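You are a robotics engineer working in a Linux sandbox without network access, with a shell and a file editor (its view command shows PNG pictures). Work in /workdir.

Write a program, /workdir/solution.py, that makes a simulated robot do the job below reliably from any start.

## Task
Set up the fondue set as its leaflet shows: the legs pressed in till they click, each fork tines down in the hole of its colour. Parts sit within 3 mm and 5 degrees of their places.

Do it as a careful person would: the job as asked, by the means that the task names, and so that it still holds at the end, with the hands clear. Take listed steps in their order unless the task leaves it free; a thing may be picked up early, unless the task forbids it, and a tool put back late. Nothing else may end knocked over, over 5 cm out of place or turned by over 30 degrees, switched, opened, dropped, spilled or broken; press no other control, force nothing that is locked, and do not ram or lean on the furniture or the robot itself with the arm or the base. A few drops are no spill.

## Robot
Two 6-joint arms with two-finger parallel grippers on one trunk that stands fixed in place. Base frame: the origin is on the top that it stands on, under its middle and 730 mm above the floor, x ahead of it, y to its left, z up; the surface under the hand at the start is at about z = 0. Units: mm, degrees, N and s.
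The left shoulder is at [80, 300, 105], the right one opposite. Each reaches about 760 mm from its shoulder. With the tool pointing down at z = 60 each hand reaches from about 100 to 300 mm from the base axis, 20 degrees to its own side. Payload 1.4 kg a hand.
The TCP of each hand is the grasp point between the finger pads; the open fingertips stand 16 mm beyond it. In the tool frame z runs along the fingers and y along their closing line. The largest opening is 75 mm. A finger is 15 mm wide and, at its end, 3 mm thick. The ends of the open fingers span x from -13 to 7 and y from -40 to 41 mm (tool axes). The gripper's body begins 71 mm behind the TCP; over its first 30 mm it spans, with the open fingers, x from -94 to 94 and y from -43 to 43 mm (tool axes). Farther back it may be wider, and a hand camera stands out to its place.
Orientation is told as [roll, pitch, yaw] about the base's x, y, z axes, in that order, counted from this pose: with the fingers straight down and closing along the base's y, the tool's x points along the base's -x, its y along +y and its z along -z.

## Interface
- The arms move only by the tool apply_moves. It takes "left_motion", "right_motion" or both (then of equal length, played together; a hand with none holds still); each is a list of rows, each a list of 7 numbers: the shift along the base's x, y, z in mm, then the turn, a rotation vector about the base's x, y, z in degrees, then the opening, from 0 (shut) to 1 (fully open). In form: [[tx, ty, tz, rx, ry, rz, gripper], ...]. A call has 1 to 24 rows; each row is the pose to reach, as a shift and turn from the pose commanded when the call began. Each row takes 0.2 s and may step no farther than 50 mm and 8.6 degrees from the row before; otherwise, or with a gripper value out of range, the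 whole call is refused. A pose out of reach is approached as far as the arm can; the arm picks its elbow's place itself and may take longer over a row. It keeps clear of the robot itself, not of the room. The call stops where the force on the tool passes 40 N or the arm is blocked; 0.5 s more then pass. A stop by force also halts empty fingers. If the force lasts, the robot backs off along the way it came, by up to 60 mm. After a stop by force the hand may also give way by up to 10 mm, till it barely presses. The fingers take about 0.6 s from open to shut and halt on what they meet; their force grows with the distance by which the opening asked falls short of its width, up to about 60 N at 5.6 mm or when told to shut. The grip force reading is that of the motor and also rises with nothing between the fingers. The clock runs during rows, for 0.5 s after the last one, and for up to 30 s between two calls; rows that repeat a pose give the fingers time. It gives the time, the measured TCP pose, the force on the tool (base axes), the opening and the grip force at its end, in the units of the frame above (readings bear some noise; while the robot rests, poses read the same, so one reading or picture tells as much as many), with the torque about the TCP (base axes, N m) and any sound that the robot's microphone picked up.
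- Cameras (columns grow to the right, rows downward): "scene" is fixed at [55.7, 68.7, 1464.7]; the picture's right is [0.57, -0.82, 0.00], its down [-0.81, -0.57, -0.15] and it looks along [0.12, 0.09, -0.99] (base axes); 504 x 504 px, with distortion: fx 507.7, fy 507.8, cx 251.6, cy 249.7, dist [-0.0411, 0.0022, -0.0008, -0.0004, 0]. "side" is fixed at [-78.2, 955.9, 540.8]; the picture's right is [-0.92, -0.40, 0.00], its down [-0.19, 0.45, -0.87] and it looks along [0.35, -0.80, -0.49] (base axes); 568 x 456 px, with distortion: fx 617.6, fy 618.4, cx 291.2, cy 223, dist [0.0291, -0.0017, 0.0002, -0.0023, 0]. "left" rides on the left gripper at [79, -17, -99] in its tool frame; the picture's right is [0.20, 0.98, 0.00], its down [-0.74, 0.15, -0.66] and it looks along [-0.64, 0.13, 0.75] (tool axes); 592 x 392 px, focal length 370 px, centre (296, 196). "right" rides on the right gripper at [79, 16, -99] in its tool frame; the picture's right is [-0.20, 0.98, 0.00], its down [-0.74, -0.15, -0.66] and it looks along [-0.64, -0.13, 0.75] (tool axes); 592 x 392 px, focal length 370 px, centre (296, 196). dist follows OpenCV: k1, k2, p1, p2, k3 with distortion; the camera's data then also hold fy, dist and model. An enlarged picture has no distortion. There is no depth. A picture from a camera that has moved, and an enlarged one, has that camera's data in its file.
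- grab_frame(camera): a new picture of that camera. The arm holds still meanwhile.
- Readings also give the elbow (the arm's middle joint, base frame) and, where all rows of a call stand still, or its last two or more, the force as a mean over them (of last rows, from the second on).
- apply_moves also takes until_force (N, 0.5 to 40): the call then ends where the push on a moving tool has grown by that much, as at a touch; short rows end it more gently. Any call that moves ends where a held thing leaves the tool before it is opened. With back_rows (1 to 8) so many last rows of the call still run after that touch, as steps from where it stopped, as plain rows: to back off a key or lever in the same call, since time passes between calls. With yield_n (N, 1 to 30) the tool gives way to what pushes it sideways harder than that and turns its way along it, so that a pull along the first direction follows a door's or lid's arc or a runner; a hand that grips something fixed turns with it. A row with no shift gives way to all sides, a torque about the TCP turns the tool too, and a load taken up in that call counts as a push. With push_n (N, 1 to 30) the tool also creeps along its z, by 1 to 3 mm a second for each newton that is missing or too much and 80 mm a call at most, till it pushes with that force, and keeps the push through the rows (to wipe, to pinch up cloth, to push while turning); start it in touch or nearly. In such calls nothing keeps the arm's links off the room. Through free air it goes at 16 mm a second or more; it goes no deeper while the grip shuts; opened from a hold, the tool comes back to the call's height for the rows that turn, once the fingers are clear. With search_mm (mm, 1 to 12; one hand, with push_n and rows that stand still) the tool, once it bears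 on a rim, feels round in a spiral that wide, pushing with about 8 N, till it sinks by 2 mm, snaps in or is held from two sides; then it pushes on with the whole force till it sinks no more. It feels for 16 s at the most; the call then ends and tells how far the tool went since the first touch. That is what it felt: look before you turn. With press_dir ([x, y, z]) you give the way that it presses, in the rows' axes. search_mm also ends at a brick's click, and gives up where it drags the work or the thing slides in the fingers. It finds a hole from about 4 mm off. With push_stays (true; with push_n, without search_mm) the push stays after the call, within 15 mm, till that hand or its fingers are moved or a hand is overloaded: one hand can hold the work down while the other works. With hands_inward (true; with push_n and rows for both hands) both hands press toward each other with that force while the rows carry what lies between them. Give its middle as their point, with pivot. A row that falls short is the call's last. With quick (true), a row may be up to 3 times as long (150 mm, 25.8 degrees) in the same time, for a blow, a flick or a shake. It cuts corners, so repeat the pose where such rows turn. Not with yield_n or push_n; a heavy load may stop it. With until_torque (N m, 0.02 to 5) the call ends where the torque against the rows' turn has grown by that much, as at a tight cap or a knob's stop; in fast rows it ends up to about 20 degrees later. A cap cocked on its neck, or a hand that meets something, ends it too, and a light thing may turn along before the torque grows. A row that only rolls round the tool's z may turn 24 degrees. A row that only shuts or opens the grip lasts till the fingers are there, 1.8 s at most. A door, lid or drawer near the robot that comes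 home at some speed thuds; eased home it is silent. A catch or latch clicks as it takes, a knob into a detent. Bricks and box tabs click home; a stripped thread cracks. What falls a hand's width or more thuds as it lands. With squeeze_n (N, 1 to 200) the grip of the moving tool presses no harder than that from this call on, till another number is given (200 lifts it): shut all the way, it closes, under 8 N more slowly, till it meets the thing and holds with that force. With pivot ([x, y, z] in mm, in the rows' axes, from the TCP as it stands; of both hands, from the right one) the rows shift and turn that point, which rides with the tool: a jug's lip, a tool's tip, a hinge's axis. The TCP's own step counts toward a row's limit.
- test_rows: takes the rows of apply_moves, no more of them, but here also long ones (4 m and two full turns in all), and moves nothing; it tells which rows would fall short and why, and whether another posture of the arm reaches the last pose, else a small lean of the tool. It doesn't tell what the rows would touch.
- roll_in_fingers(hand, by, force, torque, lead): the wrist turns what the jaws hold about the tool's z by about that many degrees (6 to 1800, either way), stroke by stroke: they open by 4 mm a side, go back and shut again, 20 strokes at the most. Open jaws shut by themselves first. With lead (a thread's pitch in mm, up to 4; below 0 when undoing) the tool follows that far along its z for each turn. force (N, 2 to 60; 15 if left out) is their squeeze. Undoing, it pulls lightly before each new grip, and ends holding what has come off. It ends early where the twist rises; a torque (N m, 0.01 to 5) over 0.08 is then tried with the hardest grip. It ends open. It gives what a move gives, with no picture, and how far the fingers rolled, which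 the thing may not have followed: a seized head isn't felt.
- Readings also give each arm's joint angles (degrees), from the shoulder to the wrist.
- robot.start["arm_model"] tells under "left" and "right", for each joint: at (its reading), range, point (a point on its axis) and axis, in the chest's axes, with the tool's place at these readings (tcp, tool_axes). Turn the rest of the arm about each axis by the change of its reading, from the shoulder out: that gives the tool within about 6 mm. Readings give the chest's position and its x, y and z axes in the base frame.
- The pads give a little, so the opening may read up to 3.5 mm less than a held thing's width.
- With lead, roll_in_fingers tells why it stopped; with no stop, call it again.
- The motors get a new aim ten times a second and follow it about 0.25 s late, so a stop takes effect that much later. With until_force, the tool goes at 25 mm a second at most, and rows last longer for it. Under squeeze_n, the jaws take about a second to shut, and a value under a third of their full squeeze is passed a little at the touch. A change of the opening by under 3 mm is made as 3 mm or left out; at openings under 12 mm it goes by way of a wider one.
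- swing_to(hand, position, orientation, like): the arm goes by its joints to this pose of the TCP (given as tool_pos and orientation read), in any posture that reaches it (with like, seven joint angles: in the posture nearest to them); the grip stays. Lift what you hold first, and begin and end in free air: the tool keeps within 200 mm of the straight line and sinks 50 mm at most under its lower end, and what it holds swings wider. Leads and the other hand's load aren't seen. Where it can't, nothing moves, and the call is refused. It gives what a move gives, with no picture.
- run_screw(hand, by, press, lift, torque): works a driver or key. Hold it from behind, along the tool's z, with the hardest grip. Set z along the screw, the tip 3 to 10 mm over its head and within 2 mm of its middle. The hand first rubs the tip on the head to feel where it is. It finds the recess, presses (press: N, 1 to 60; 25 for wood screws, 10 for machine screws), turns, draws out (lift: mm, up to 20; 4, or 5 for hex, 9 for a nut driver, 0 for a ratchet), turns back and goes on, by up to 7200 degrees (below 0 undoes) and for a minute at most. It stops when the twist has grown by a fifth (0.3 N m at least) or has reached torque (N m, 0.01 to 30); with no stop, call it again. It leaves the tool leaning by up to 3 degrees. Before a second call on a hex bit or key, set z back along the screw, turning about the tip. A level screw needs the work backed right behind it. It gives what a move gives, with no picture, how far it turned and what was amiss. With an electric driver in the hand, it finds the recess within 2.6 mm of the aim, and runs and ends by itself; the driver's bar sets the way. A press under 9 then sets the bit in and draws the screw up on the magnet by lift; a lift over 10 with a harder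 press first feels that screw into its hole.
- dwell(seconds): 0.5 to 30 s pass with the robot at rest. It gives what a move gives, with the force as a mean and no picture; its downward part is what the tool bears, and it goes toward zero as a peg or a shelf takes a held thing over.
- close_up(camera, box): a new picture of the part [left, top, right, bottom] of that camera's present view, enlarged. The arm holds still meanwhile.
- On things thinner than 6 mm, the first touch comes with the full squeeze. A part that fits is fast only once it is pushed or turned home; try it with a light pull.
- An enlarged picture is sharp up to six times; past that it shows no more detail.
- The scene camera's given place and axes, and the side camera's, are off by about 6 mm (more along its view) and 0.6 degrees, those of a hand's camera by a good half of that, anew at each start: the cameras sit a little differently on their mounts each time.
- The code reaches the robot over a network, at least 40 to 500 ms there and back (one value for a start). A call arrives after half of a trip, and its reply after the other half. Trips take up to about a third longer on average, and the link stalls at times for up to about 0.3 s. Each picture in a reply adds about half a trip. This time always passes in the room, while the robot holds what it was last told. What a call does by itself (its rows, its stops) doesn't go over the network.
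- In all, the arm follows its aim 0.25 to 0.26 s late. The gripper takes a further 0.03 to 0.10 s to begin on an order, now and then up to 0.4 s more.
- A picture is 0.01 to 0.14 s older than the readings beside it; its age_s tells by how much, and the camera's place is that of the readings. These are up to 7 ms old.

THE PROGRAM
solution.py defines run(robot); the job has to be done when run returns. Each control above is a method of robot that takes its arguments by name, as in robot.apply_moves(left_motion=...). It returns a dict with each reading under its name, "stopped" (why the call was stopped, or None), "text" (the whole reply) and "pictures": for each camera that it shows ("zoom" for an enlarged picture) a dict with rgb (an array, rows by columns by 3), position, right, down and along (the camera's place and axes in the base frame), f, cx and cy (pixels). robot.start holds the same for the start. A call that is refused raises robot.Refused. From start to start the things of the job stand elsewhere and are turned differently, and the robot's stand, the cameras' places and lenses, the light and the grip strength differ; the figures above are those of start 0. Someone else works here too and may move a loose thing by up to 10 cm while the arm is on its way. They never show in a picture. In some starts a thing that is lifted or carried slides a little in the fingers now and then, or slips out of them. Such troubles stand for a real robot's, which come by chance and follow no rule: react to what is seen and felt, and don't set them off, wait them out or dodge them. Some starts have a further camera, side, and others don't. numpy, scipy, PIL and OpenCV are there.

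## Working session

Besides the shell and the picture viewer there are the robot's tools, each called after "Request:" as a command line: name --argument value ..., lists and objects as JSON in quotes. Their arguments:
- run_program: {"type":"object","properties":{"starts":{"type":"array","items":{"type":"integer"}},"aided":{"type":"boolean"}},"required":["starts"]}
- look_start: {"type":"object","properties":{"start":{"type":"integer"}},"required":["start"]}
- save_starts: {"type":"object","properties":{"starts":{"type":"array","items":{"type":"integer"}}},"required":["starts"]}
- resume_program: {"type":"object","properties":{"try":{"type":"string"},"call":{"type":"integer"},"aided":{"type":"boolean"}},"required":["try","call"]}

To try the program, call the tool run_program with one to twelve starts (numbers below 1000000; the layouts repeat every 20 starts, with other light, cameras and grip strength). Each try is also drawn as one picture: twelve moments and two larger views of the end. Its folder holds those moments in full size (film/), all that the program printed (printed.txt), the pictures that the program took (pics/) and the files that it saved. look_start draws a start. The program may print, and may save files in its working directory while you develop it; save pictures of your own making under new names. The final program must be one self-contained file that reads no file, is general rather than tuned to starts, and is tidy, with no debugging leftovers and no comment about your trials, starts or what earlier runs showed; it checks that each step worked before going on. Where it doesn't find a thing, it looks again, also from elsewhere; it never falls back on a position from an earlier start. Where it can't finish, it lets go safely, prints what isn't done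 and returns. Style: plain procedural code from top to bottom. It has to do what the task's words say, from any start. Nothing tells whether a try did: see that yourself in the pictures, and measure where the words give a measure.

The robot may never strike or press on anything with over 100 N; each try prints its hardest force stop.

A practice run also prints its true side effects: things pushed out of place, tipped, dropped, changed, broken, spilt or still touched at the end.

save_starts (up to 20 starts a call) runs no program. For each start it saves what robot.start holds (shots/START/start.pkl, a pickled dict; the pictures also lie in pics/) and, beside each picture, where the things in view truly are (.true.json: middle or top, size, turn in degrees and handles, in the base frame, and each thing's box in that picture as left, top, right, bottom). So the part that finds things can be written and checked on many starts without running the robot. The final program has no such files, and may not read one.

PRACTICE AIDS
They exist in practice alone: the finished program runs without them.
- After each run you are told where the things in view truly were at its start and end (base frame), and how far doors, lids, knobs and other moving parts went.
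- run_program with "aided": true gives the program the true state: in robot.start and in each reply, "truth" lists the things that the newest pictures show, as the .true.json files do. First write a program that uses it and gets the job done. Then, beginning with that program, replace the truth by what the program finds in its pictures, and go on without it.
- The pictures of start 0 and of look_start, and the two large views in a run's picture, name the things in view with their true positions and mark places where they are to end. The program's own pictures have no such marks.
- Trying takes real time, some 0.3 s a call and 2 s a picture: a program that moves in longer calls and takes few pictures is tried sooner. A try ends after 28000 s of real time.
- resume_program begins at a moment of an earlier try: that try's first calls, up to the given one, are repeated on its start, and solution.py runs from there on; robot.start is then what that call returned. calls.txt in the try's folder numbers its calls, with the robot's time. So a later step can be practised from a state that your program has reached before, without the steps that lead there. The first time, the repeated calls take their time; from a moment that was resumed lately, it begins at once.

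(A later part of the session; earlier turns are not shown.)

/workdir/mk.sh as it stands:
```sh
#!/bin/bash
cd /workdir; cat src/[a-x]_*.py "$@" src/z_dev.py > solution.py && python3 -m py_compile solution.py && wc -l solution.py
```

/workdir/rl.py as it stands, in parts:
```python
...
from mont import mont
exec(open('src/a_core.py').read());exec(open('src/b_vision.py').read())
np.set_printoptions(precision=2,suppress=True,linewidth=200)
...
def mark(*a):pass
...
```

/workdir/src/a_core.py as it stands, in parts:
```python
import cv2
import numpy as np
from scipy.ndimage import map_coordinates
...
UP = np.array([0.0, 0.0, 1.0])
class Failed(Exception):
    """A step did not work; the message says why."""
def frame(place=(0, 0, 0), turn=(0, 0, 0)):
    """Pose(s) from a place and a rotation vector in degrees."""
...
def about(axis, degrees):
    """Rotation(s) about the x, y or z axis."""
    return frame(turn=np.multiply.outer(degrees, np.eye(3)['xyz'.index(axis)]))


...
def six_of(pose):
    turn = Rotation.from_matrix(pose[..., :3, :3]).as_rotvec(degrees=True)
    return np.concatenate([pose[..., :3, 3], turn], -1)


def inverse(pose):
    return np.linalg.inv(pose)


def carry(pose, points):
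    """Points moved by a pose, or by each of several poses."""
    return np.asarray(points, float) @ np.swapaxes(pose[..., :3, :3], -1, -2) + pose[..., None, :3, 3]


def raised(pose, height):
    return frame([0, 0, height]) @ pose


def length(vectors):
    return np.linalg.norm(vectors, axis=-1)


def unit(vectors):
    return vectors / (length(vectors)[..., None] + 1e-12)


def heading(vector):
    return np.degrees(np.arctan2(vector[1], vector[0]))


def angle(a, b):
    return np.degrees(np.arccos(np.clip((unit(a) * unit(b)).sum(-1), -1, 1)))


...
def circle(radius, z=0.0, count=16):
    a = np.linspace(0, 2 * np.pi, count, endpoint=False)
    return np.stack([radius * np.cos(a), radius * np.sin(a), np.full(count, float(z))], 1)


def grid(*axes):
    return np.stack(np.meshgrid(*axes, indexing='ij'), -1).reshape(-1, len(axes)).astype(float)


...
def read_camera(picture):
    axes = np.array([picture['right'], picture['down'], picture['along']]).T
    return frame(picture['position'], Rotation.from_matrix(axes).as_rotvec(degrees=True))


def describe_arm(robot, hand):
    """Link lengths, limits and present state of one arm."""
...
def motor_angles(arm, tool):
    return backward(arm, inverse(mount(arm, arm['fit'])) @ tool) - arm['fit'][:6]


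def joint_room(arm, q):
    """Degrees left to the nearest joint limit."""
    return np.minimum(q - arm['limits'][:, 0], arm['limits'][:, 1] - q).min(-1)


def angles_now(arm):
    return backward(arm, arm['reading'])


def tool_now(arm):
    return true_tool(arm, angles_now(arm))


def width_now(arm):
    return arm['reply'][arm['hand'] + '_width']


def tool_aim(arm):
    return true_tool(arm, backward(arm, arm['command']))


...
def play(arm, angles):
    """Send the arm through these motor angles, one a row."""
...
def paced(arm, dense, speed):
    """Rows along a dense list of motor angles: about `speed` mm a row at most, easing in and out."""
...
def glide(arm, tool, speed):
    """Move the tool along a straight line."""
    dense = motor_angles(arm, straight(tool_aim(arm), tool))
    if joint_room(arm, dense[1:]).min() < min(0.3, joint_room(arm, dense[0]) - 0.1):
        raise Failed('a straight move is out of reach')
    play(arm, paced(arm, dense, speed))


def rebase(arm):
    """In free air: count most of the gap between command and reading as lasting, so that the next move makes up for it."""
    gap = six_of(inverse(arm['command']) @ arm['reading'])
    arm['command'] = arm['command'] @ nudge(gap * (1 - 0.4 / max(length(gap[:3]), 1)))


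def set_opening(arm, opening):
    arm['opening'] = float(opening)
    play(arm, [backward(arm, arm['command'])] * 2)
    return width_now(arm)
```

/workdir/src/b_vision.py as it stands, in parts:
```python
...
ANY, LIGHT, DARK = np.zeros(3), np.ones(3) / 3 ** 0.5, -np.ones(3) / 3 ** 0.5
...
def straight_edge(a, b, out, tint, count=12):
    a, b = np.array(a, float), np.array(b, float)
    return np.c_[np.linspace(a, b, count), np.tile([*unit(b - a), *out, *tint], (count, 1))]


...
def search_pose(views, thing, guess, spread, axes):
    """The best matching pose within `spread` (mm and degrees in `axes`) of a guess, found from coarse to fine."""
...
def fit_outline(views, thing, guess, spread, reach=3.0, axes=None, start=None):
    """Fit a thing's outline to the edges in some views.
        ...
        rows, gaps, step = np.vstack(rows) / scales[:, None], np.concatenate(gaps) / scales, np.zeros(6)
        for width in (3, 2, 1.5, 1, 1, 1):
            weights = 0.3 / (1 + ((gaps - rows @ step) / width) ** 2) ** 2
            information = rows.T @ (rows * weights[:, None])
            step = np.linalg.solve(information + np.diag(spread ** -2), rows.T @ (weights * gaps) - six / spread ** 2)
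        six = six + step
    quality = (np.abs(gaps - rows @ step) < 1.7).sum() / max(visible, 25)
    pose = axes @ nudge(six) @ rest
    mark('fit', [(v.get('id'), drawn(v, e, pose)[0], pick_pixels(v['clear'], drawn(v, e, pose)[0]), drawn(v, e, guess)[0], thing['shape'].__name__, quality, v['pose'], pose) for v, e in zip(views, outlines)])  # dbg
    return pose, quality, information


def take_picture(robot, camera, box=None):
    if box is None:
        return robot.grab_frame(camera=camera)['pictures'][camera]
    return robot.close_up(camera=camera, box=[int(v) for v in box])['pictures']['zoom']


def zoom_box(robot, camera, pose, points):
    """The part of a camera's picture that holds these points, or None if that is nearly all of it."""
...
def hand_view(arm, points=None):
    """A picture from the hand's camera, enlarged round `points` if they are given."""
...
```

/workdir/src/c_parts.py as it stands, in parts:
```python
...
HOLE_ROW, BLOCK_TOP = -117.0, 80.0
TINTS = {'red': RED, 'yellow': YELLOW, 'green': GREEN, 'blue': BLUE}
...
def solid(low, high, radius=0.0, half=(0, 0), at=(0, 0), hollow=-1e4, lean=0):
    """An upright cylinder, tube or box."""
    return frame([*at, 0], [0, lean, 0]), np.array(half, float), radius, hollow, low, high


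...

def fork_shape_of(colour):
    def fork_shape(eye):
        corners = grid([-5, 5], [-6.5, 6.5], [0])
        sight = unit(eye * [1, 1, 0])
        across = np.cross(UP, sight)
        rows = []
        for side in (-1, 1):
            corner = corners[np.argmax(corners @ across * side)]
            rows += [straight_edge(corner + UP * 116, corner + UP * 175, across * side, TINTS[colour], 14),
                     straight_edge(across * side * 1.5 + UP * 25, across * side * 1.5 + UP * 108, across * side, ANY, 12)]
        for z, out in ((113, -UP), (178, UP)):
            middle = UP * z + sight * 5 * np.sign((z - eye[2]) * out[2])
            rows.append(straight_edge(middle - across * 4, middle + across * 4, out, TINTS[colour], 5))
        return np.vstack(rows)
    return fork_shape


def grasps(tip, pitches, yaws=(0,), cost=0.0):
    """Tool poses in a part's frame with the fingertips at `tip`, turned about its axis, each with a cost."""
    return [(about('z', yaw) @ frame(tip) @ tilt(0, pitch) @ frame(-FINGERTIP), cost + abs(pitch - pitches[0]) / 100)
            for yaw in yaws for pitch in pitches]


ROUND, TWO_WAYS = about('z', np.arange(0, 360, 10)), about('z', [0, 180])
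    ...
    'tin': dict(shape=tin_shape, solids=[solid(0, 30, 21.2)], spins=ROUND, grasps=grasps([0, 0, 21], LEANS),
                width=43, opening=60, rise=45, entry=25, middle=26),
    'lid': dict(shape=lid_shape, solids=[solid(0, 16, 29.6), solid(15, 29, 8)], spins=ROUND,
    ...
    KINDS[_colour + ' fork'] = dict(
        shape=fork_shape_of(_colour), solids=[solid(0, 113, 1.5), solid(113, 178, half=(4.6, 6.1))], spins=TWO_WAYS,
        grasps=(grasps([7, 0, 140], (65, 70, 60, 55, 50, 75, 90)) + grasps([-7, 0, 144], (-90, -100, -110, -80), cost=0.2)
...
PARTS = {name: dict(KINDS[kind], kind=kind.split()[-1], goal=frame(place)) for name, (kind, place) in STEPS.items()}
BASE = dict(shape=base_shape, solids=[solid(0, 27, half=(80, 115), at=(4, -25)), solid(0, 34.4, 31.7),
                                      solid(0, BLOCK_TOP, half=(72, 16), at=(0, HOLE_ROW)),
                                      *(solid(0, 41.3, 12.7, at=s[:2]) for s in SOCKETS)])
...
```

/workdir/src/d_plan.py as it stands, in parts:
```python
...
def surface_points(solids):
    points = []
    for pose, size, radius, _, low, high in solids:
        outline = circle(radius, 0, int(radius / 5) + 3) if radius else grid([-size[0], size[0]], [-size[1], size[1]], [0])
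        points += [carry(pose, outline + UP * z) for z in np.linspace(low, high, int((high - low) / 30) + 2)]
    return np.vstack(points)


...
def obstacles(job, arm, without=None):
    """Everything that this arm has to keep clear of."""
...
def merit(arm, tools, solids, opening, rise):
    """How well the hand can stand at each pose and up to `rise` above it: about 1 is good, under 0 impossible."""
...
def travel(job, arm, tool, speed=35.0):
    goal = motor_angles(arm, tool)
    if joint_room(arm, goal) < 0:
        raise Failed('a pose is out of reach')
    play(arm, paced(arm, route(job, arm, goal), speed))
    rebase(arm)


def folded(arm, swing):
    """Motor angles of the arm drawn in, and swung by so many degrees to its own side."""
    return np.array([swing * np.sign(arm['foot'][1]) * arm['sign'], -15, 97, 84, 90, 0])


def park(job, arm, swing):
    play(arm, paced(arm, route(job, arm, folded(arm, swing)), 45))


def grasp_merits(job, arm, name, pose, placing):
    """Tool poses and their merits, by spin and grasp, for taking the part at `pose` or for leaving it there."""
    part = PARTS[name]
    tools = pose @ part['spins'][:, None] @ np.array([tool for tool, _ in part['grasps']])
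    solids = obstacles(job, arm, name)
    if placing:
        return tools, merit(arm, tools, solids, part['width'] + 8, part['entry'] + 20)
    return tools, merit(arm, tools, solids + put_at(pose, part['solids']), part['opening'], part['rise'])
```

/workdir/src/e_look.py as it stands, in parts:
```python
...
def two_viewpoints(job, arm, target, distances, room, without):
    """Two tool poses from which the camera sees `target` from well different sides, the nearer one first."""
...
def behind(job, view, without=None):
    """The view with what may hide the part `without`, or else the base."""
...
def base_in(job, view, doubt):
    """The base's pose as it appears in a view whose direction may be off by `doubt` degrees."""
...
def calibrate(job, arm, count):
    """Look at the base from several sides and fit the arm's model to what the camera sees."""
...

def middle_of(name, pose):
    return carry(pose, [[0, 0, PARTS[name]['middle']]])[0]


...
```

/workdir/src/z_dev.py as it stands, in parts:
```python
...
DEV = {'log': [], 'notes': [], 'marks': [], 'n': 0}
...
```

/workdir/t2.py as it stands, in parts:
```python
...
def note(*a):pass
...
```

```bash
cd /workdir; python3 - <<'E'
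s=open('src/c_parts.py').read()
a=s.index("def fork_shape_of");b=s.index("def grasps(")
s=s[:a]+'''def fork_shape(eye, tint):
    """The sides of the shaft, and the sides and ends of the handle, whose edges are rounded by 3 mm."""
    corners, sight = grid([-2, 2], [-3.2, 3.2], [0]), unit(eye * [1, 1, 0])
    across, rows = np.cross(UP, sight), []
    for out in (across, -across):
        side = corners[np.argmax(corners @ out)] + out * 3
        rows += [straight_edge(side + UP * 118, side + UP * 173, out, tint, 16),
                 straight_edge(out * 2 + UP * 26, out * 2 + UP * 105, out, ANY, 12)]
    for z, out in ((114.7, -UP), (175, UP)):
        ray = unit(eye - UP * z)
        end = UP * z - sight * (corners @ sight).max() * np.sign(ray @ out) + unit(out - ray * (ray @ out)) * 3
        rows.append(straight_edge(end - across * 2.5, end + across * 2.5, out, tint, 5))
    return np.vstack(rows)


'''+s[b:]
s=s.replace("shape=fork_shape_of(_colour), solids=[solid(0, 113, 1.5), solid(113, 178, half=(4.6, 6.1))]","shape=partial(fork_shape, tint=TINTS[_colour]), solids=[solid(0, 112, 1.9), solid(112, 178, 3, half=(1.8, 3))]")
open('src/c_parts.py','w').write(s)
s=open('src/a_core.py').read()
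s=s.replace("import cv2\n","from functools import partial\n\nimport cv2\n",1)
open('src/a_core.py','w').write(s)
s=open('src/b_vision.py').read()
s=s.replace("thing['shape'].__name__","getattr(thing['shape'], '__name__', 'fork_shape')")
open('src/b_vision.py','w').write(s)
s=open('src/d_plan.py').read()
s=s.replace("outline = circle(radius, 0, int(radius / 5) + 3) if radius else grid([-size[0], size[0]], [-size[1], size[1]], [0])",
 "outline = grid(*np.outer(size + radius, [-1, 1]), [0]) if size.any() else circle(radius, 0, int(radius / 5) + 3)")
open('src/d_plan.py','w').write(s)
E
grep -n "left the tool" -r runs/008_start0/notes.txt | cut -c1-420; grep -n "pot" runs/009_start20/notes.txt | cut -c1-220 | tail -12; grep -n -B4 -A3 snap runs/009_start20/notes.txt | cut -c1-200 | head -24
```

```text
152:[131] play left 14 183.20 at [262.42 112.39 141.27] lag [-119.58 -152.09   25.51] F [-2.8, 3.0, -1.8] w 0.00 44.20  stopped in row 7 (left hand): the held thing left the tool; the commanded pose is now the measured one
353:[267] truth [('pot ring', [379.0, 264.0, 116.0], 0)]
358:[271] part pot 0.24 0.35 [-0.82  2.28  3.01  1.06 -0.72  1.82] [388.56 506.87  13.02]
359:[271] grasp pot (np.int64(0), np.int64(120)) 0.97 0.90
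362:[273] part pot 0.28 0.55 [ 0.51  0.67  0.23 -0.09 -0.01 -0.02] [389.08 507.49  13.24]
364:[275] part pot 0.19 0.56 [ 0.05 -1.15 -0.07  0.    0.09  0.01] [389.07 506.34  13.17]
368:[279] held pot 0.27 [ 0.8  -0.16  0.53 -0.47  0.81  0.3 ]
372:[282] held pot 0.29 [ 0.16 -0.02  0.23 -0.15  0.49  0.07]
375:[284] held pot 0.29 [-0.04  0.01  0.08 -0.06  0.03  0.  ]
378:[286] held pot 0.27 [-0.04  0.01 -0.   -0.05 -0.03  0.  ]
387:[295] truth [('fondue pot', [376.0, 268.0, 151.0], 6)]
168-[138] play left 2 194.60 at [436.89 264.65 102.29] lag [0.65 0.86 4.69] F [5.3, 0.6, 11.7] w 14.60 60.40  
169-[138] down [ 0.18  1.98 -1.35  0.74 -0.33  0.12]
170-[139] play left 2 195.60 at [436.89 264.65 101.9 ] lag [0.68 0.87 6.29] F [0.8, 1.1, 11.7] w 14.60 60.40  
171-[139] down [ 0.09  1.88 -1.75  0.67 -0.27  0.12]
172:[140] play left 2 196.70 at [437.01 264.96 100.87] lag [0.8  1.18 7.29] F [5.1, -0.8, 16.1] w 14.60 59.70  heard: snap
173-[140] down [ 0.2   2.46 -2.76  0.89 -0.47  0.12]
174-[141] play left 2 197.70 at [436.92 264.76 100.56] lag [0.73 0.99 8.99] F [4.1, 0.4, 17.5] w 14.60 59.80  
175-[141] down [ 0.37  2.37 -3.06  0.97 -0.53  0.22]
--
220-[174] held leg 2 0.32 [-0.21  0.07 -0.29  0.   -0.09 -0.  ]
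221-[174] base 0.84 [ 0.22 -0.25  0.04  0.07 -0.03 -0.15] off [ 0.    1.21 19.09 -0.08 -0.1  -0.01]
222-[176] play left 6 242.30 at [351.25 314.94 107.83] lag [ 0.46 -0.05  4.77] F [2.8, 1.2, 13.3] w 14.60 59.90  
223-[176] down [ 0.56  0.78  4.74  0.36 -0.23 -0.21]
224:[177] play left 2 243.40 at [351.47 314.85 107.01] lag [ 0.69 -0.13  5.97] F [3.3, 0.6, 15.7] w 14.60 60.10  heard: snap
225-[177] down [ 0.77  1.22  3.92  0.58 -0.25 -0.2 ]
226-[178] play left 2 244.50 at [351.37 314.76 106.49] lag [ 0.62 -0.22  7.46] F [1.6, -0.3, 20.3] w 14.60 60.10  
227-[178] down [ 0.94  1.31  3.4   0.75 -0.35 -0.2 ]
--
288-[220] play left 2 296.30 at [352.14 215.09 102.12] lag [2.4  0.6  3.59] F [3.1, 0.2, 12.3] w 14.60 59.60  
289-[220] down [ 0.65  3.3  -2.45  0.66 -0.3   0.05]
290-[221] play left 2 297.40 at [351.95 215.48 101.7 ] lag [2.23 1.01 5.18] F [2.4, -0.1, 14.3] w 14.60 59.70  
291-[221] down [ 0.47  3.41 -2.86  0.78 -0.49  0.14]
292:[222] play left 2 298.40 at [351.16 215.39 100.7 ] lag [1.45 0.92 6.18] F [-0.3, 0.2, 15.8] w 14.60 59.50  heard: snap
293-[222] down [ 0.17  2.71 -3.87  0.83 -0.4   0.05]
```

```bash
cd /workdir; python3 - <<'E'
s=open('src/e_look.py').read()
a=s.index("def middle_of")
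s=s[:a]+'''def anchored(job, view, doubt):
    """The view with its camera's pose corrected by the base, or None if it doesn't show the base where that is held to be."""
    if doubt > 1:
        pose, quality, _ = base_in(job, view, doubt)
    else:
        pose, quality, _ = fit_outline([behind(job, view)], BASE, job['base'], [1.2, 1.2, 0.7, 0.2, 0.2, 0.2], 3)
    note('base', quality, six_of(inverse(job['base']) @ pose))  # dbg
    return dict(view, pose=job['base'] @ inverse(pose) @ view['pose']) if quality > 0.6 else None


def middle_of(name, pose):
    return carry(pose, [[0, 0, PARTS[name]['middle']]])[0]


def goal_of(job, name):
    return job['base'] @ PARTS[name]['goal']


def part_in(job, views, name, guess, spread, centre=None):
    """A part's pose in some views, or None if they don't show it within `spread` of `guess`."""
    views, part = [behind(job, view, name) for view in views], PARTS[name]
    axes = frame(middle_of(name, guess) if centre is None else centre)
    pose, match = search_pose(views, part, guess, spread, axes)
    pose, quality, _ = fit_outline(views, part, guess, np.array(spread) / 2, 1.5, axes, pose)
    note('part', name, len(views), match, quality, six_of(inverse(axes) @ pose @ inverse(guess) @ axes), pose[:3, 3])  # dbg
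    return pose if match > 0.3 else None


def inspect(job, name, guess):
    """Look at a part from two sides and note its pose. Returns whether it is near `guess`."""
    arm, kind, views = job['arms'][0], PARTS[name]['kind'], []
    job['things'][name] = guess
    distances = (230, 270, 320) if kind in ('pot', 'ring', 'fork') else (170, 210, 270)
    for tool in two_viewpoints(job, arm, middle_of(name, guess), distances, 22, name):
        travel(job, arm, tool)
        view = hand_view(arm)
        views.append(length((guess - goal_of(job, name))[:3, 3]) < 20 and anchored(job, view, 1) or view)
    lean, turn = 18 if kind in ('cup', 'tin', 'lid') else 6, {'lid': 23, 'pot': 8, 'fork': 5}.get(kind, 0)
    pose = part_in(job, views, name, guess, [12, 12, 10, lean, lean, turn])
    mark('inspect', (name, [(v['id'], v['pose'], v['tool']) for v in views], guess, pose))  # dbg
    if pose is None:
        del job['things'][name]
        return False
    job['things'][name] = pose
    return True


def check_grip(job, arm):
    """Look where the held part sits in the fingers. Returns the view."""
    name, view = arm['holds'], hand_view(arm)
    part, tool, views = PARTS[name], view['tool'], [behind(job, view, name)]
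    guess = tool @ arm['held']
    pose, quality, _ = fit_outline(views, part, guess, [1.5, 0.4, 1.5, 0.7, 1.5, 0.7], 2, tool)
    start, match = search_pose(views, part, guess, [9, 0.7, 12, 2, 14, 2], tool)
    slid, better, _ = fit_outline(views, part, guess, [5, 0.5, 6, 1.2, 7, 1.2], 1.5, tool, start)
    note('held', name, quality, six_of(inverse(tool) @ pose @ inverse(arm['held'])), 'or', match, better, six_of(inverse(tool) @ slid @ inverse(arm['held'])))  # dbg
    arm['held'] = inverse(tool) @ (slid if better > quality + 0.1 else pose)
    return view


def watch_grip(job):
    """Look with the other hand, from two sides, how the held part stands to the base."""
    (arm, helper), views = job['arms'], []
    name, believed = arm['holds'], tool_now(arm) @ arm['held']
    foot = believed[:3, 3]
    block = carry(job['base'], grid([-75, 75], [HOLE_ROW - 20, HOLE_ROW + 20], [BLOCK_TOP]))
    for tool in two_viewpoints(job, helper, foot + UP * 8, (220, 270, 330), 25, name):
        travel(job, helper, tool)
        views.append(anchored(job, hand_view(helper, [*block, foot + UP * 110] if 'fork' in name else None), 2))
    pose = None if None in views else part_in(job, views, name, believed, [7, 7, 3, 3, 3, 1], foot + UP * 40)
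    if pose is None:
        raise Failed(f"the other hand's camera can't make out the {name} over the base")
    arm['held'] = inverse(tool_now(arm)) @ pose
'''
open('src/e_look.py','w').write(s)
E
cat > src/g_steps.py <<'E'


# ------------------------------------------------------------------ taking and placing

def choose_grasp(job, name, places):
    """The grasp that serves best both where the part is and at one of `places`, as a tool pose in the part's frame."""
    tools, taking = grasp_merits(job, name, job['things'][name], False)
    leaving = np.max([grasp_merits(job, name, place, True)[1].max(0) for place in places], 0)
    least = np.minimum(taking, leaving)
    value = np.where(least > 0, least + 0.3 * (taking + leaving) - [cost for _, cost in PARTS[name]['grasps']], -9)
    best = np.unravel_index(value.argmax(), value.shape)
    note('grasp', name, [int(b) for b in best], taking[best], leaving[best[1]])  # dbg
    return inverse(job['things'][name]) @ tools[best] if value[best] > -9 else None


def choose_place(job, places):
    """Which of `places`, and how turned, the hand reaches best with the part as it holds it."""
    arm = job['arms'][0]
    part = PARTS[arm['holds']]
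    places = (np.array(places)[:, None] @ part['spins']).reshape(-1, 4, 4)
    value = merit(arm, raised(places, 2) @ inverse(arm['held']), obstacles(job, arm), part['width'] + 8, part['entry'] + 20)
    return places[value.argmax()] if value.max() > 0 else None


def close_in(job, name, grasp):
    """Bring the open fingers round a part, checking on the way that it is still there."""
    arm, part = job['arms'][0], PARTS[name]
    arm['opening'] = part['opening']
    travel(job, arm, raised(job['things'][name] @ grasp, part['rise'] + 15))
    for height in (part['rise'] - 15, 0):
        pose = part_in(job, [hand_view(arm)], name, job['things'][name], [5, 5, 0.7, 0.4, 0.4, 0.5])
        if pose is None:
            raise Failed(f'the {name} is no longer where it was')
        job['things'][name] = pose
        rebase(arm)
        glide(arm, raised(pose @ grasp, height), 8)
    if length((tool_now(arm) - pose @ grasp)[:3, 3]) > 4.5:
        raise Failed(f"the fingers don't get round the {name}")


def take(job, name, grasp):
    arm, part = job['arms'][0], PARTS[name]
    close_in(job, name, grasp)
    if abs(set_opening(arm, 0) + 1.5 - part['width']) > 3.5:
        raise Failed(f"the fingers didn't shut on the {name}")
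    held = inverse(tool_now(arm)) @ job['things'].pop(name)
    arm.update(holds=name, held=frame([0, -(held @ grasp)[1, 3], 0]) @ held)
    glide(arm, raised(tool_aim(arm), part['rise']), 10)
    rebase(arm)
    check_grip(job, arm)


def turned_like(name, goal, pose):
    """The place `goal`, turned about its own axis as near to `pose` as the part's symmetry allows."""
    turn = heading((inverse(goal) @ pose)[:2, 0])
    return goal @ about('z', turn if PARTS[name]['spins'] is ROUND else 180 * round(turn / 180))


def bring(arm, place, height):
    """Move the held part straight to that height over a place. Returns how it then stands to the place."""
    glide(arm, raised(place, height) @ inverse(arm['held']), 5)
    note('bring', height, six_of(inverse(place) @ tool_now(arm) @ arm['held']))  # dbg
    return six_of(frame(-place[:3, 3]) @ tool_now(arm) @ arm['held'] @ inverse(place) @ frame(place[:3, 3]))


def aim(job, place):
    """Bring the held part right over its place in the set. Returns that place as this arm has to go for it."""
    arm = job['arms'][0]
    name, entry = arm['holds'], PARTS[arm['holds']]['entry']
    bring(arm, place, entry + 8)
    view = check_grip(job, arm)
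    corrected = name != 'pot' and angle(view['tool'][:3, 2], -UP) < 48 and anchored(job, view, 1)
    if corrected:
        place = view['pose'] @ inverse(corrected['pose']) @ place
    else:
        watch_grip(job)
    place = turned_like(name, place, tool_now(arm) @ arm['held'])
    for _ in range(5):
        rebase(arm)
        off = bring(arm, place, entry + 3)
        if length(off[:2]) < 0.8 and length(off[3:]) < 1:
            break
    return place


def press(arm, tool):
    """Push down harder step by step till it clicks."""
    arm['clicked'] = False
    for depth in (6, 10, 14, 18):
        glide(arm, raised(tool, -depth), 5)
        if arm['clicked']:
            break
    return arm['clicked']


def draw_back(arm, opening):
    """Stop pressing, open the fingers and draw them off the part."""
    glide(arm, tool_now(arm), 6)
    set_opening(arm, opening)
    arm['holds'], tool = None, tool_aim(arm)
    glide(arm, frame((-tool[:3, 2] if angle(tool[:3, 2], -UP) > 48 else UP) * 42) @ tool, 10)
    rebase(arm)


def leave(job, place, in_set):
    """Put the held part down: in its place in the set, or on a free spot."""
    arm = job['arms'][0]
    name, part = arm['holds'], PARTS[arm['holds']]
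    travel(job, arm, raised(place @ inverse(arm['held']), part['entry'] + 22))
    check_grip(job, arm)
    if in_set:
        place = aim(job, place)
        side(job, place[:3, 3] + [0, 0, part['entry']])  # dbg
        rebase(arm)
        if bring(arm, place, part['entry'] - 7)[2] > part['entry'] - 3.5:
            raise Failed(f"the {name} doesn't go in")
    if in_set and part['kind'] == 'leg':
        job['clicked'][name] = press(arm, place @ inverse(arm['held']))
    elif bring(arm, place, -2)[2] > 3.5:
        raise Failed(f"the {name} doesn't go down")
    side(job, place[:3, 3] + [0, 0, part['entry']])  # dbg
    job['things'][name] = tool_now(arm) @ arm['held']
    draw_back(arm, part['width'] + 10)


def press_leg(job, name):
    """Press a leg that stands loose in its socket home, with the fingertips on its shoulder."""
    arm, pose = job['arms'][0], job['things'][name]
    grasp = np.array([tool for tool, _ in grasps([0, 0, 84], (0, 8, -8, 15), range(0, 360, 20))])
    grasp = grasp[merit(arm, pose @ grasp, obstacles(job, arm, name), 16, 40).argmax()]
    close_in(job, name, grasp)
    set_opening(arm, 6)
    job['clicked'][name] = press(arm, raised(tool_aim(arm), -4))
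    draw_back(arm, 20)
E
cat > src/h_job.py <<'E'


# ------------------------------------------------------------------ the job

def is_in_place(job, name):
    """Whether the part was last seen within 3 mm and 5 degrees of its place."""
    pose, entry = job['things'][name], [[0, 0, PARTS[name]['entry']]]
    goal = turned_like(name, goal_of(job, name), pose)
    note('in place?', name, carry(pose, entry)[0] - carry(goal, entry)[0], six_of(inverse(goal) @ pose)[3:])  # dbg
    return length(carry(pose, entry) - carry(goal, entry))[0] < 3 and length(six_of(inverse(goal) @ pose)[3:]) < 5


def back_off(job):
    """After a step has failed: rise clear of what the hand may touch, keeping hold of a part that is still in it."""
    arm = job['arms'][0]
    if not arm['holds'] and arm['opening'] < 12:
        set_opening(arm, min(width_now(arm) + 14, 75))
    for height in (45, 20):
        tool = raised(tool_now(arm), height)
        if joint_room(arm, motor_angles(arm, tool)) > 1:
            glide(arm, tool, 10)
            break
    rebase(arm)


def set_in(job, name):
    """Bring one part to its place, and look that it is there."""
    arm, part, misses = job['arms'][0], PARTS[name], 0
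    for _ in range(8):
        try:
            goals = [raised(goal_of(job, name), part.get('let go', 0))]
            if not arm['holds']:
                locate(job, name)
                if is_in_place(job, name) and (part['kind'] != 'leg' or job['clicked'].get(name)):
                    return
                if part['kind'] == 'leg' and length((job['things'][name] - goals[0])[:3, 3]) < 8:
                    press_leg(job, name)
                    continue
                grasp = choose_grasp(job, name, goals)
                grasp = choose_grasp(job, name, stopovers(job, name)) if grasp is None else grasp
                if grasp is None:
                    raise Failed(f'there is no way to take the {name}')
                take(job, name, grasp)
                misses = 0
            place, misses = choose_place(job, goals) if misses < 3 else None, misses + 1
            leave(job, choose_place(job, stopovers(job, name)) if place is None else place, place is not None)
        except Failed as why:
            print(f'{name}: {why}; trying again')
            note('FAILED', name, why)  # dbg
            back_off(job)
    raise Failed(f"the {name} couldn't be set in its place")
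E
python3 - <<'E'
s=open('/workdir/src/d_plan.py').read()
s=s.replace('''def grasp_merits(job, arm, name, pose, placing):''','''def grasp_merits(job, name, pose, placing):''').replace('''    part = PARTS[name]
    tools = pose @ part['spins']''','''    arm, part = job['arms'][0], PARTS[name]
    tools = pose @ part['spins']''')
open('/workdir/src/d_plan.py','w').write(s)
s=open('/workdir/src/c_parts.py').read()
s=s.replace("width=43, opening=60, rise=45, entry=25, middle=26)","width=43, opening=60, rise=45, entry=25, middle=26, let_go=7.5)")
open('/workdir/src/c_parts.py','w').write(s)
E
sed -i "s/part.get('let go', 0)/part.get('let_go', 0)/" src/h_job.py
cat > e2.py <<'E'
def side(job, place, size=45):
    robot = job['robot']
    if 'side' in robot.start['pictures']:
        take_picture(robot, 'side', zoom_box(robot, 'side', read_camera(robot.start['pictures']['side']), grid([-size, size], [-size, size], [-size, size]) + place))
def true_job(robot):
    th = robot.start['truth']; T = {t['name']: t for t in th}
    b = np.mean([t['centre'] for t in th if t['name'] == 'stand leg'], 0)[:2] + [135, -240]
    arms = [describe_arm(robot, h) for h in (('left', 'right') if b[1] > 0 else ('right', 'left'))]
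    base = frame([b[0] + 60, b[1] + 25, 0]); things = {}
    for k, n in dict(cup='burner cup', tin='fuel tin', lid='burner lid', ring='pot ring', pot='fondue pot').items():
        t = T.get(n) or [t for t in DEV['truth'] if t['name'] == n][0]; things[k] = frame([*t['centre'][:2], t['foot_top_z'][0]], [0, 0, t['yaw'] + 90])
    for k in range(3): things[f'leg {k+1}'] = frame([b[0] - 135, b[1] + 190 + 50 * k, 12])
    for k, c in enumerate(('yellow', 'blue', 'red', 'green')): things[c + ' fork'] = frame([b[0] - 59 + 89, b[1] - 175 - 42 * k, 27], [0, -90, 0])
    return dict(robot=robot, arms=arms, base=base, board=base, things=things, clicked={}, stands=[solid(0, 32, half=(16, 70), at=(b[0] - 135, b[1] + 240))])
def tiles(robot):
    cam = read_camera(robot.start['pictures']['scene'])
    for x in (210, 510):
        for y in (-450, -150, 150, 450):
            take_picture(robot, 'scene', zoom_box(robot, 'scene', cam, grid([x - 190, x + 190], [y - 190, y + 190], [20])))
    mark('tiles', DEV['truth'])
def stopovers(job, name): raise SystemError('no stopovers')
def locate(job, name):
    if name in job['things'] and inspect(job, name, job['things'][name]): return
    park(job, job['arms'][0], 100); tiles(job['robot']); take_picture(job['robot'], 'scene'); kind = PARTS[name]['kind']
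    cs = [t for t in DEV['truth'] if t['name'].split()[-1] == kind]; note('LOST', name, cs); park(job, job['arms'][0], 0)
    if len(cs) == 1 and cs[0]['tilt'] < 25:
        c = cs[0]
        if inspect(job, name, frame([*c['centre'][:2], c['foot_top_z'][0]], [0, 0, c['yaw'] + 90])): return
    raise SystemError('lost')
def run(robot):
    arms = [describe_arm(robot, h) for h in ('left', 'right')]
    for a in arms:
        play(a, paced(a, np.vstack([np.linspace(angles_now(a), folded(a, 0), 20), np.linspace(folded(a, 0), folded(a, 100), 30)]), 45))
    tiles(robot); take_picture(robot, 'scene')
    job = true_job(robot); job['arms'] = arms if job['arms'][0]['hand'] == 'left' else arms[::-1]; arm, a = job['arms']
    park(job, a, 0); calibrate(job, a, 3); park(job, a, 0); park(job, arm, 0)
    calibrate(job, arm, 8)
    for name, part in list(PARTS.items())[FIRST:LAST]:
        try: set_in(job, name)
        except SystemError as e: note('GAVE UP', name, e); print('gave up', name, e)
        take_picture(robot, 'scene')
        note('truth', [(t['name'], t['centre'], t['tilt']) for t in DEV.get('truth', []) if t['name'].split()[-1] == part['kind']])
FIRST, LAST = 0, 12
E
./mk.sh e2.py
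```

```text
1205 solution.py
```

```bash
cd /workdir; sed -i "s/entry=25, middle=26, let_go=7.5/entry=18, middle=26, let_go=7.5/" src/c_parts.py; sed -i "s/th = robot.start\['truth'\]; T/th = DEV['truth']; T/" e2.py; ./mk.sh e2.py
```

```text
1205 solution.py
```

Request:
run_program --starts '[5,14,1]' --aided true

```text
start 5: the program ran to its end; ended at 453 s after 337 calls; force stops 0; side effects: fondue fork yellow is still touched; picture: runs/012_start5/film.png
truly, at the start (base frame, mm): burner cup middle [257.0, 393.0, 24.0], turned -171.0 degrees; fuel tin middle [220.0, 295.0, 25.0], turned -90.0 degrees; burner lid middle [169.0, 215.0, 25.0], turned -122.0 degrees; pot ring middle [425.0, 45.0, 16.0], turned -90.0 degrees; fondue pot middle [365.0, 515.0, 41.0], turned 0.0 degrees; fondue fork middle [261.0, 31.0, 27.0], turned -90.0 degrees; fondue fork middle [261.0, 115.0, 27.0], turned -90.0 degrees; fondue fork middle [261.0, -11.0, 27.0], turned -90.0 degrees; fondue fork middle [261.0, 73.0, 27.0], turned -90.0 degrees; stand leg middle [185.0, 580.0, 60.0], turned -90.0 degrees; stand leg middle [185.0, 530.0, 60.0], turned -90.0 degrees; stand leg middle [185.0, 480.0, 60.0], turned -90.0 degrees; fondue base middle [384.0, 290.0, 45.0], turned -90.0 degrees; grey work board middle [320.0, 290.0, 16.0], turned -90.0 degrees; teal t-shirt middle [338.0, -161.0, 32.0], its own corners (two of the hem, then the upper outer ends) [[259.0, -165.0, 1.0], [331.0, -157.0, 1.0], [387.0, -259.0, 1.0], [283.0, -84.0, 1.0]], the middle of its top edge [422.0, -183.0, 5.0], 20% lying open; fondue set leaflet middle [598.0, 290.0, 133.0], turned -90.0 degrees
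truly, at the end (base frame, mm): burner cup middle [379.0, 315.0, 42.0], turned 160.0 degrees; fuel tin middle [381.0, 315.0, 47.0], turned -100.0 degrees; burner lid middle [265.0, 231.0, 25.0], turned -106.0 degrees; pot ring middle [425.0, 45.0, 16.0], turned -90.0 degrees; fondue pot middle [365.0, 515.0, 41.0], turned 0.0 degrees; fondue fork middle [261.0, 31.0, 27.0], turned -90.0 degrees; fondue fork middle [326.0, 198.0, 222.0], turned 90.0 degrees; fondue fork middle [261.0, -11.0, 27.0], turned -90.0 degrees; fondue fork middle [261.0, 73.0, 27.0], turned -90.0 degrees; stand leg middle [185.0, 580.0, 60.0], turned -90.0 degrees; stand leg middle [395.0, 162.0, 57.0], turned 107.0 degrees; stand leg middle [438.0, 315.0, 76.0], turned -144.0 degrees; teal t-shirt middle [338.0, -161.0, 32.0], its own corners (two of the hem, then the upper outer ends) [[259.0, -165.0, 1.0], [331.0, -157.0, 1.0], [387.0, -259.0, 1.0], [283.0, -84.0, 1.0]], the middle of its top edge [422.0, -183.0, 5.0], 20% lying open; fondue base middle [384.0, 290.0, 45.0], turned -90.0 degrees; grey work board middle [320.0, 290.0, 16.0], turned -90.0 degrees; fondue set leaflet middle [598.0, 290.0, 133.0], turned -90.0 degrees
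lid: the lid slipped out of the fingers; trying again
gave up lid lost
leg 2: the leg 2 doesn't go in; trying again
leg 2: the leg 2 doesn't go in; trying again
leg 2: the leg 2 doesn't go in; trying again
gave up leg 2 no stopovers
leg 3: the leg 2 doesn't go in; trying again
leg 3: the leg 2 doesn't go in; trying again
leg 3: the leg 2 doesn't go in; trying again
gave up leg 3 no stopovers
gave up ring no stopovers
gave up pot no stopovers
red fork: there is no place to look from; trying again
red fork: there is no place to look from; trying again
red fork: the arm was stopped on its way; trying again
gave up red fork no stopovers
yellow fork: the leg 2 doesn't go in; trying again
yellow fork: the leg 2 doesn't go in; trying again
yellow fork: there is no place to look from; trying again
yellow fork: there is no free way for the arm; trying again
yellow fork: there is no place to look from; trying again
gave up yellow fork no stopovers
green fork: there is no place to look from; trying again
green fork: there is no place to look from; trying again
green fork: there is no place to look from; trying again
gave up green fork no stopovers
blue fork: there is no place to look from; trying again
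blue fork: there is no place to look from; trying again
blue fork: there is no place to look from; trying again
gave up blue fork no stopovers

start 14: the program ran to its end; ended at 616 s after 327 calls; force stops 0; side effects: fondue fork green is still touched; picture: runs/012_start14/film.png
truly, at the start (base frame, mm): burner cup middle [270.0, 285.0, 24.0], turned -90.0 degrees; fuel tin middle [298.0, 201.0, 25.0], turned -153.0 degrees; burner lid middle [192.0, 117.0, 22.0], turned -98.0 degrees; pot ring middle [475.0, -55.0, 16.0], turned -90.0 degrees; fondue pot middle [378.0, 439.0, 41.0], turned -165.0 degrees; fondue fork middle [311.0, -69.0, 27.0], turned -90.0 degrees; fondue fork middle [311.0, 15.0, 27.0], turned -90.0 degrees; fondue fork middle [311.0, -111.0, 27.0], turned -90.0 degrees; fondue fork middle [311.0, -27.0, 27.0], turned -90.0 degrees; stand leg middle [235.0, 480.0, 60.0], turned -90.0 degrees; stand leg middle [235.0, 430.0, 60.0], turned -90.0 degrees; stand leg middle [235.0, 380.0, 60.0], turned -90.0 degrees; teal t-shirt middle [388.0, -261.0, 32.0], its own corners (two of the hem, then the upper outer ends) [[309.0, -265.0, 1.0], [381.0, -257.0, 1.0], [437.0, -359.0, 1.0], [333.0, -184.0, 1.0]], the middle of its top edge [472.0, -283.0, 5.0], 20% lying open; lid middle [665.0, -230.0, 167.0], turned -90.0 degrees; red napkin middle [365.0, 698.0, 17.0], its own corners [[344.0, 802.0, 1.0], [272.0, 685.0, 5.0], [356.0, 554.0, 26.0], [467.0, 754.0, 1.0]], 35% lying open; glass storage jar middle [665.0, -230.0, 82.0], turned -90.0 degrees
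truly, at the end (base frame, mm): burner cup middle [430.0, 216.0, 42.0], turned -100.0 degrees; fuel tin middle [429.0, 217.0, 47.0], turned -139.0 degrees; burner lid middle [431.0, 216.0, 64.0], turned -49.0 degrees; pot ring middle [475.0, -55.0, 16.0], turned -90.0 degrees; fondue pot middle [378.0, 439.0, 41.0], turned -165.0 degrees; fondue fork middle [311.0, -69.0, 27.0], turned -90.0 degrees; fondue fork middle [311.0, 15.0, 27.0], turned -90.0 degrees; fondue fork middle [379.0, 99.0, 226.0], turned 91.0 degrees; fondue fork middle [311.0, -27.0, 27.0], turned -90.0 degrees; stand leg middle [412.0, 135.0, 36.0], turned -96.0 degrees; stand leg middle [462.0, 174.0, 36.0], turned -93.0 degrees; stand leg middle [488.0, 215.0, 76.0], turned -120.0 degrees; teal t-shirt middle [388.0, -261.0, 32.0], its own corners (two of the hem, then the upper outer ends) [[309.0, -265.0, 1.0], [381.0, -257.0, 1.0], [437.0, -359.0, 1.0], [333.0, -184.0, 1.0]], the middle of its top edge [472.0, -283.0, 5.0], 20% lying open; fondue base middle [434.0, 190.0, 45.0], turned -90.0 degrees; grey work board middle [370.0, 190.0, 16.0], turned -90.0 degrees; fondue set leaflet middle [645.0, 190.0, 133.0], turned -90.0 degrees
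leg 2: the leg 2 doesn't go in; trying again
leg 2: there is no place to look from; trying again
leg 2: there is no place to look from; trying again
gave up leg 2 no stopovers
leg 3: the leg 2 doesn't go in; trying again
leg 3: the leg 3 doesn't go in; trying again
leg 3: the leg 3 doesn't go in; trying again
leg 3: the leg 3 doesn't go in; trying again
gave up leg 3 no stopovers
gave up ring no stopovers
gave up pot no stopovers
gave up red fork no stopovers
gave up yellow fork no stopovers
green fork: there is no place to look from; trying again
green fork: there is no place to look from; trying again
green fork: there is no place to look from; trying again
green fork: there is no place to look from; trying again
gave up green fork no stopovers
blue fork: there is no place to look from; trying again
blue fork: there is no place to look from; trying again
blue fork: there is no place to look from; trying again
gave up blue fork no stopovers

start 1: the program ran to its end; ended at 441 s after 305 calls; force stops 0; side effects: none; picture: runs/012_start1/film.png
truly, at the start (base frame, mm): burner cup middle [293.0, -94.0, 24.0], turned 178.0 degrees; fuel tin middle [148.0, -270.0, 15.0], turned -175.0 degrees; burner lid middle [157.0, -349.0, 15.0], turned -95.0 degrees; pot ring middle [475.0, -405.0, 16.0], turned -90.0 degrees; fondue pot middle [400.0, 86.0, 41.0], turned 17.0 degrees; fondue fork middle [311.0, -419.0, 27.0], turned -90.0 degrees; fondue fork middle [311.0, -335.0, 27.0], turned -90.0 degrees; fondue fork middle [311.0, -461.0, 27.0], turned -90.0 degrees; fondue fork middle [311.0, -377.0, 27.0], turned -90.0 degrees; stand leg middle [235.0, 130.0, 60.0], turned -90.0 degrees; stand leg middle [235.0, 80.0, 60.0], turned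 -90.0 degrees; stand leg middle [235.0, 30.0, 60.0], turned -90.0 degrees; red napkin middle [365.0, 348.0, 17.0], its own corners [[344.0, 452.0, 1.0], [272.0, 335.0, 5.0], [356.0, 204.0, 26.0], [467.0, 404.0, 1.0]], 35% lying open; fondue base middle [434.0, -160.0, 45.0], turned -90.0 degrees; grey work board middle [370.0, -160.0, 16.0], turned -90.0 degrees; fondue set leaflet middle [649.0, -201.0, 133.0], turned -90.0 degrees
truly, at the end (base frame, mm): burner cup middle [430.0, -135.0, 42.0], turned 160.0 degrees; fuel tin middle [432.0, -135.0, 47.0], turned -51.0 degrees; burner lid middle [430.0, -135.0, 64.0], turned 70.0 degrees; pot ring middle [475.0, -405.0, 16.0], turned -90.0 degrees; fondue pot middle [400.0, 86.0, 41.0], turned 18.0 degrees; fondue fork middle [311.0, -419.0, 27.0], turned -90.0 degrees; fondue fork middle [311.0, -335.0, 27.0], turned -90.0 degrees; fondue fork middle [311.0, -461.0, 27.0], turned -90.0 degrees; fondue fork middle [311.0, -377.0, 27.0], turned -90.0 degrees; stand leg middle [235.0, 130.0, 60.0], turned -90.0 degrees; stand leg middle [369.0, -251.0, 88.0], turned -91.0 degrees; stand leg middle [488.0, -135.0, 76.0], turned -130.0 degrees; red napkin middle [365.0, 348.0, 17.0], its own corners [[344.0, 452.0, 1.0], [272.0, 335.0, 5.0], [356.0, 204.0, 26.0], [467.0, 404.0, 1.0]], 35% lying open; fondue base middle [434.0, -160.0, 45.0], turned -90.0 degrees; grey work board middle [370.0, -160.0, 16.0], turned -90.0 degrees; teal t-shirt middle [388.0, -611.0, 32.0], its own corners (two of the hem, then the upper outer ends) [[309.0, -615.0, 1.0], [381.0, -607.0, 1.0], [437.0, -709.0, 1.0], [333.0, -534.0, 1.0]], the middle of its top edge [472.0, -633.0, 5.0], 20% lying open
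leg 2: the leg 2 doesn't go in; trying again
leg 2: the leg 2 doesn't go in; trying again
leg 2: the leg 2 doesn't go in; trying again
gave up leg 2 no stopovers
leg 3: the leg 2 doesn't go in; trying again
leg 3: the leg 2 doesn't go in; trying again
leg 3: the leg 2 doesn't go in; trying again
gave up leg 3 no stopovers
gave up ring no stopovers
gave up pot no stopovers
red fork: there is no place to look from; trying again
red fork: the arm was stopped on its way; trying again
red fork: the arm was stopped on its way; trying again
gave up red fork no stopovers
yellow fork: there is no place to look from; trying again
yellow fork: there is no place to look from; trying again
yellow fork: there is no place to look from; trying again
gave up yellow fork no stopovers
green fork: the leg 2 doesn't go in; trying again
green fork: there is no place to look from; trying again
green fork: there is no place to look from; trying again
gave up green fork no stopovers
blue fork: there is no place to look from; trying again
blue fork: there is no place to look from; trying again
gave up blue fork no stopovers
```

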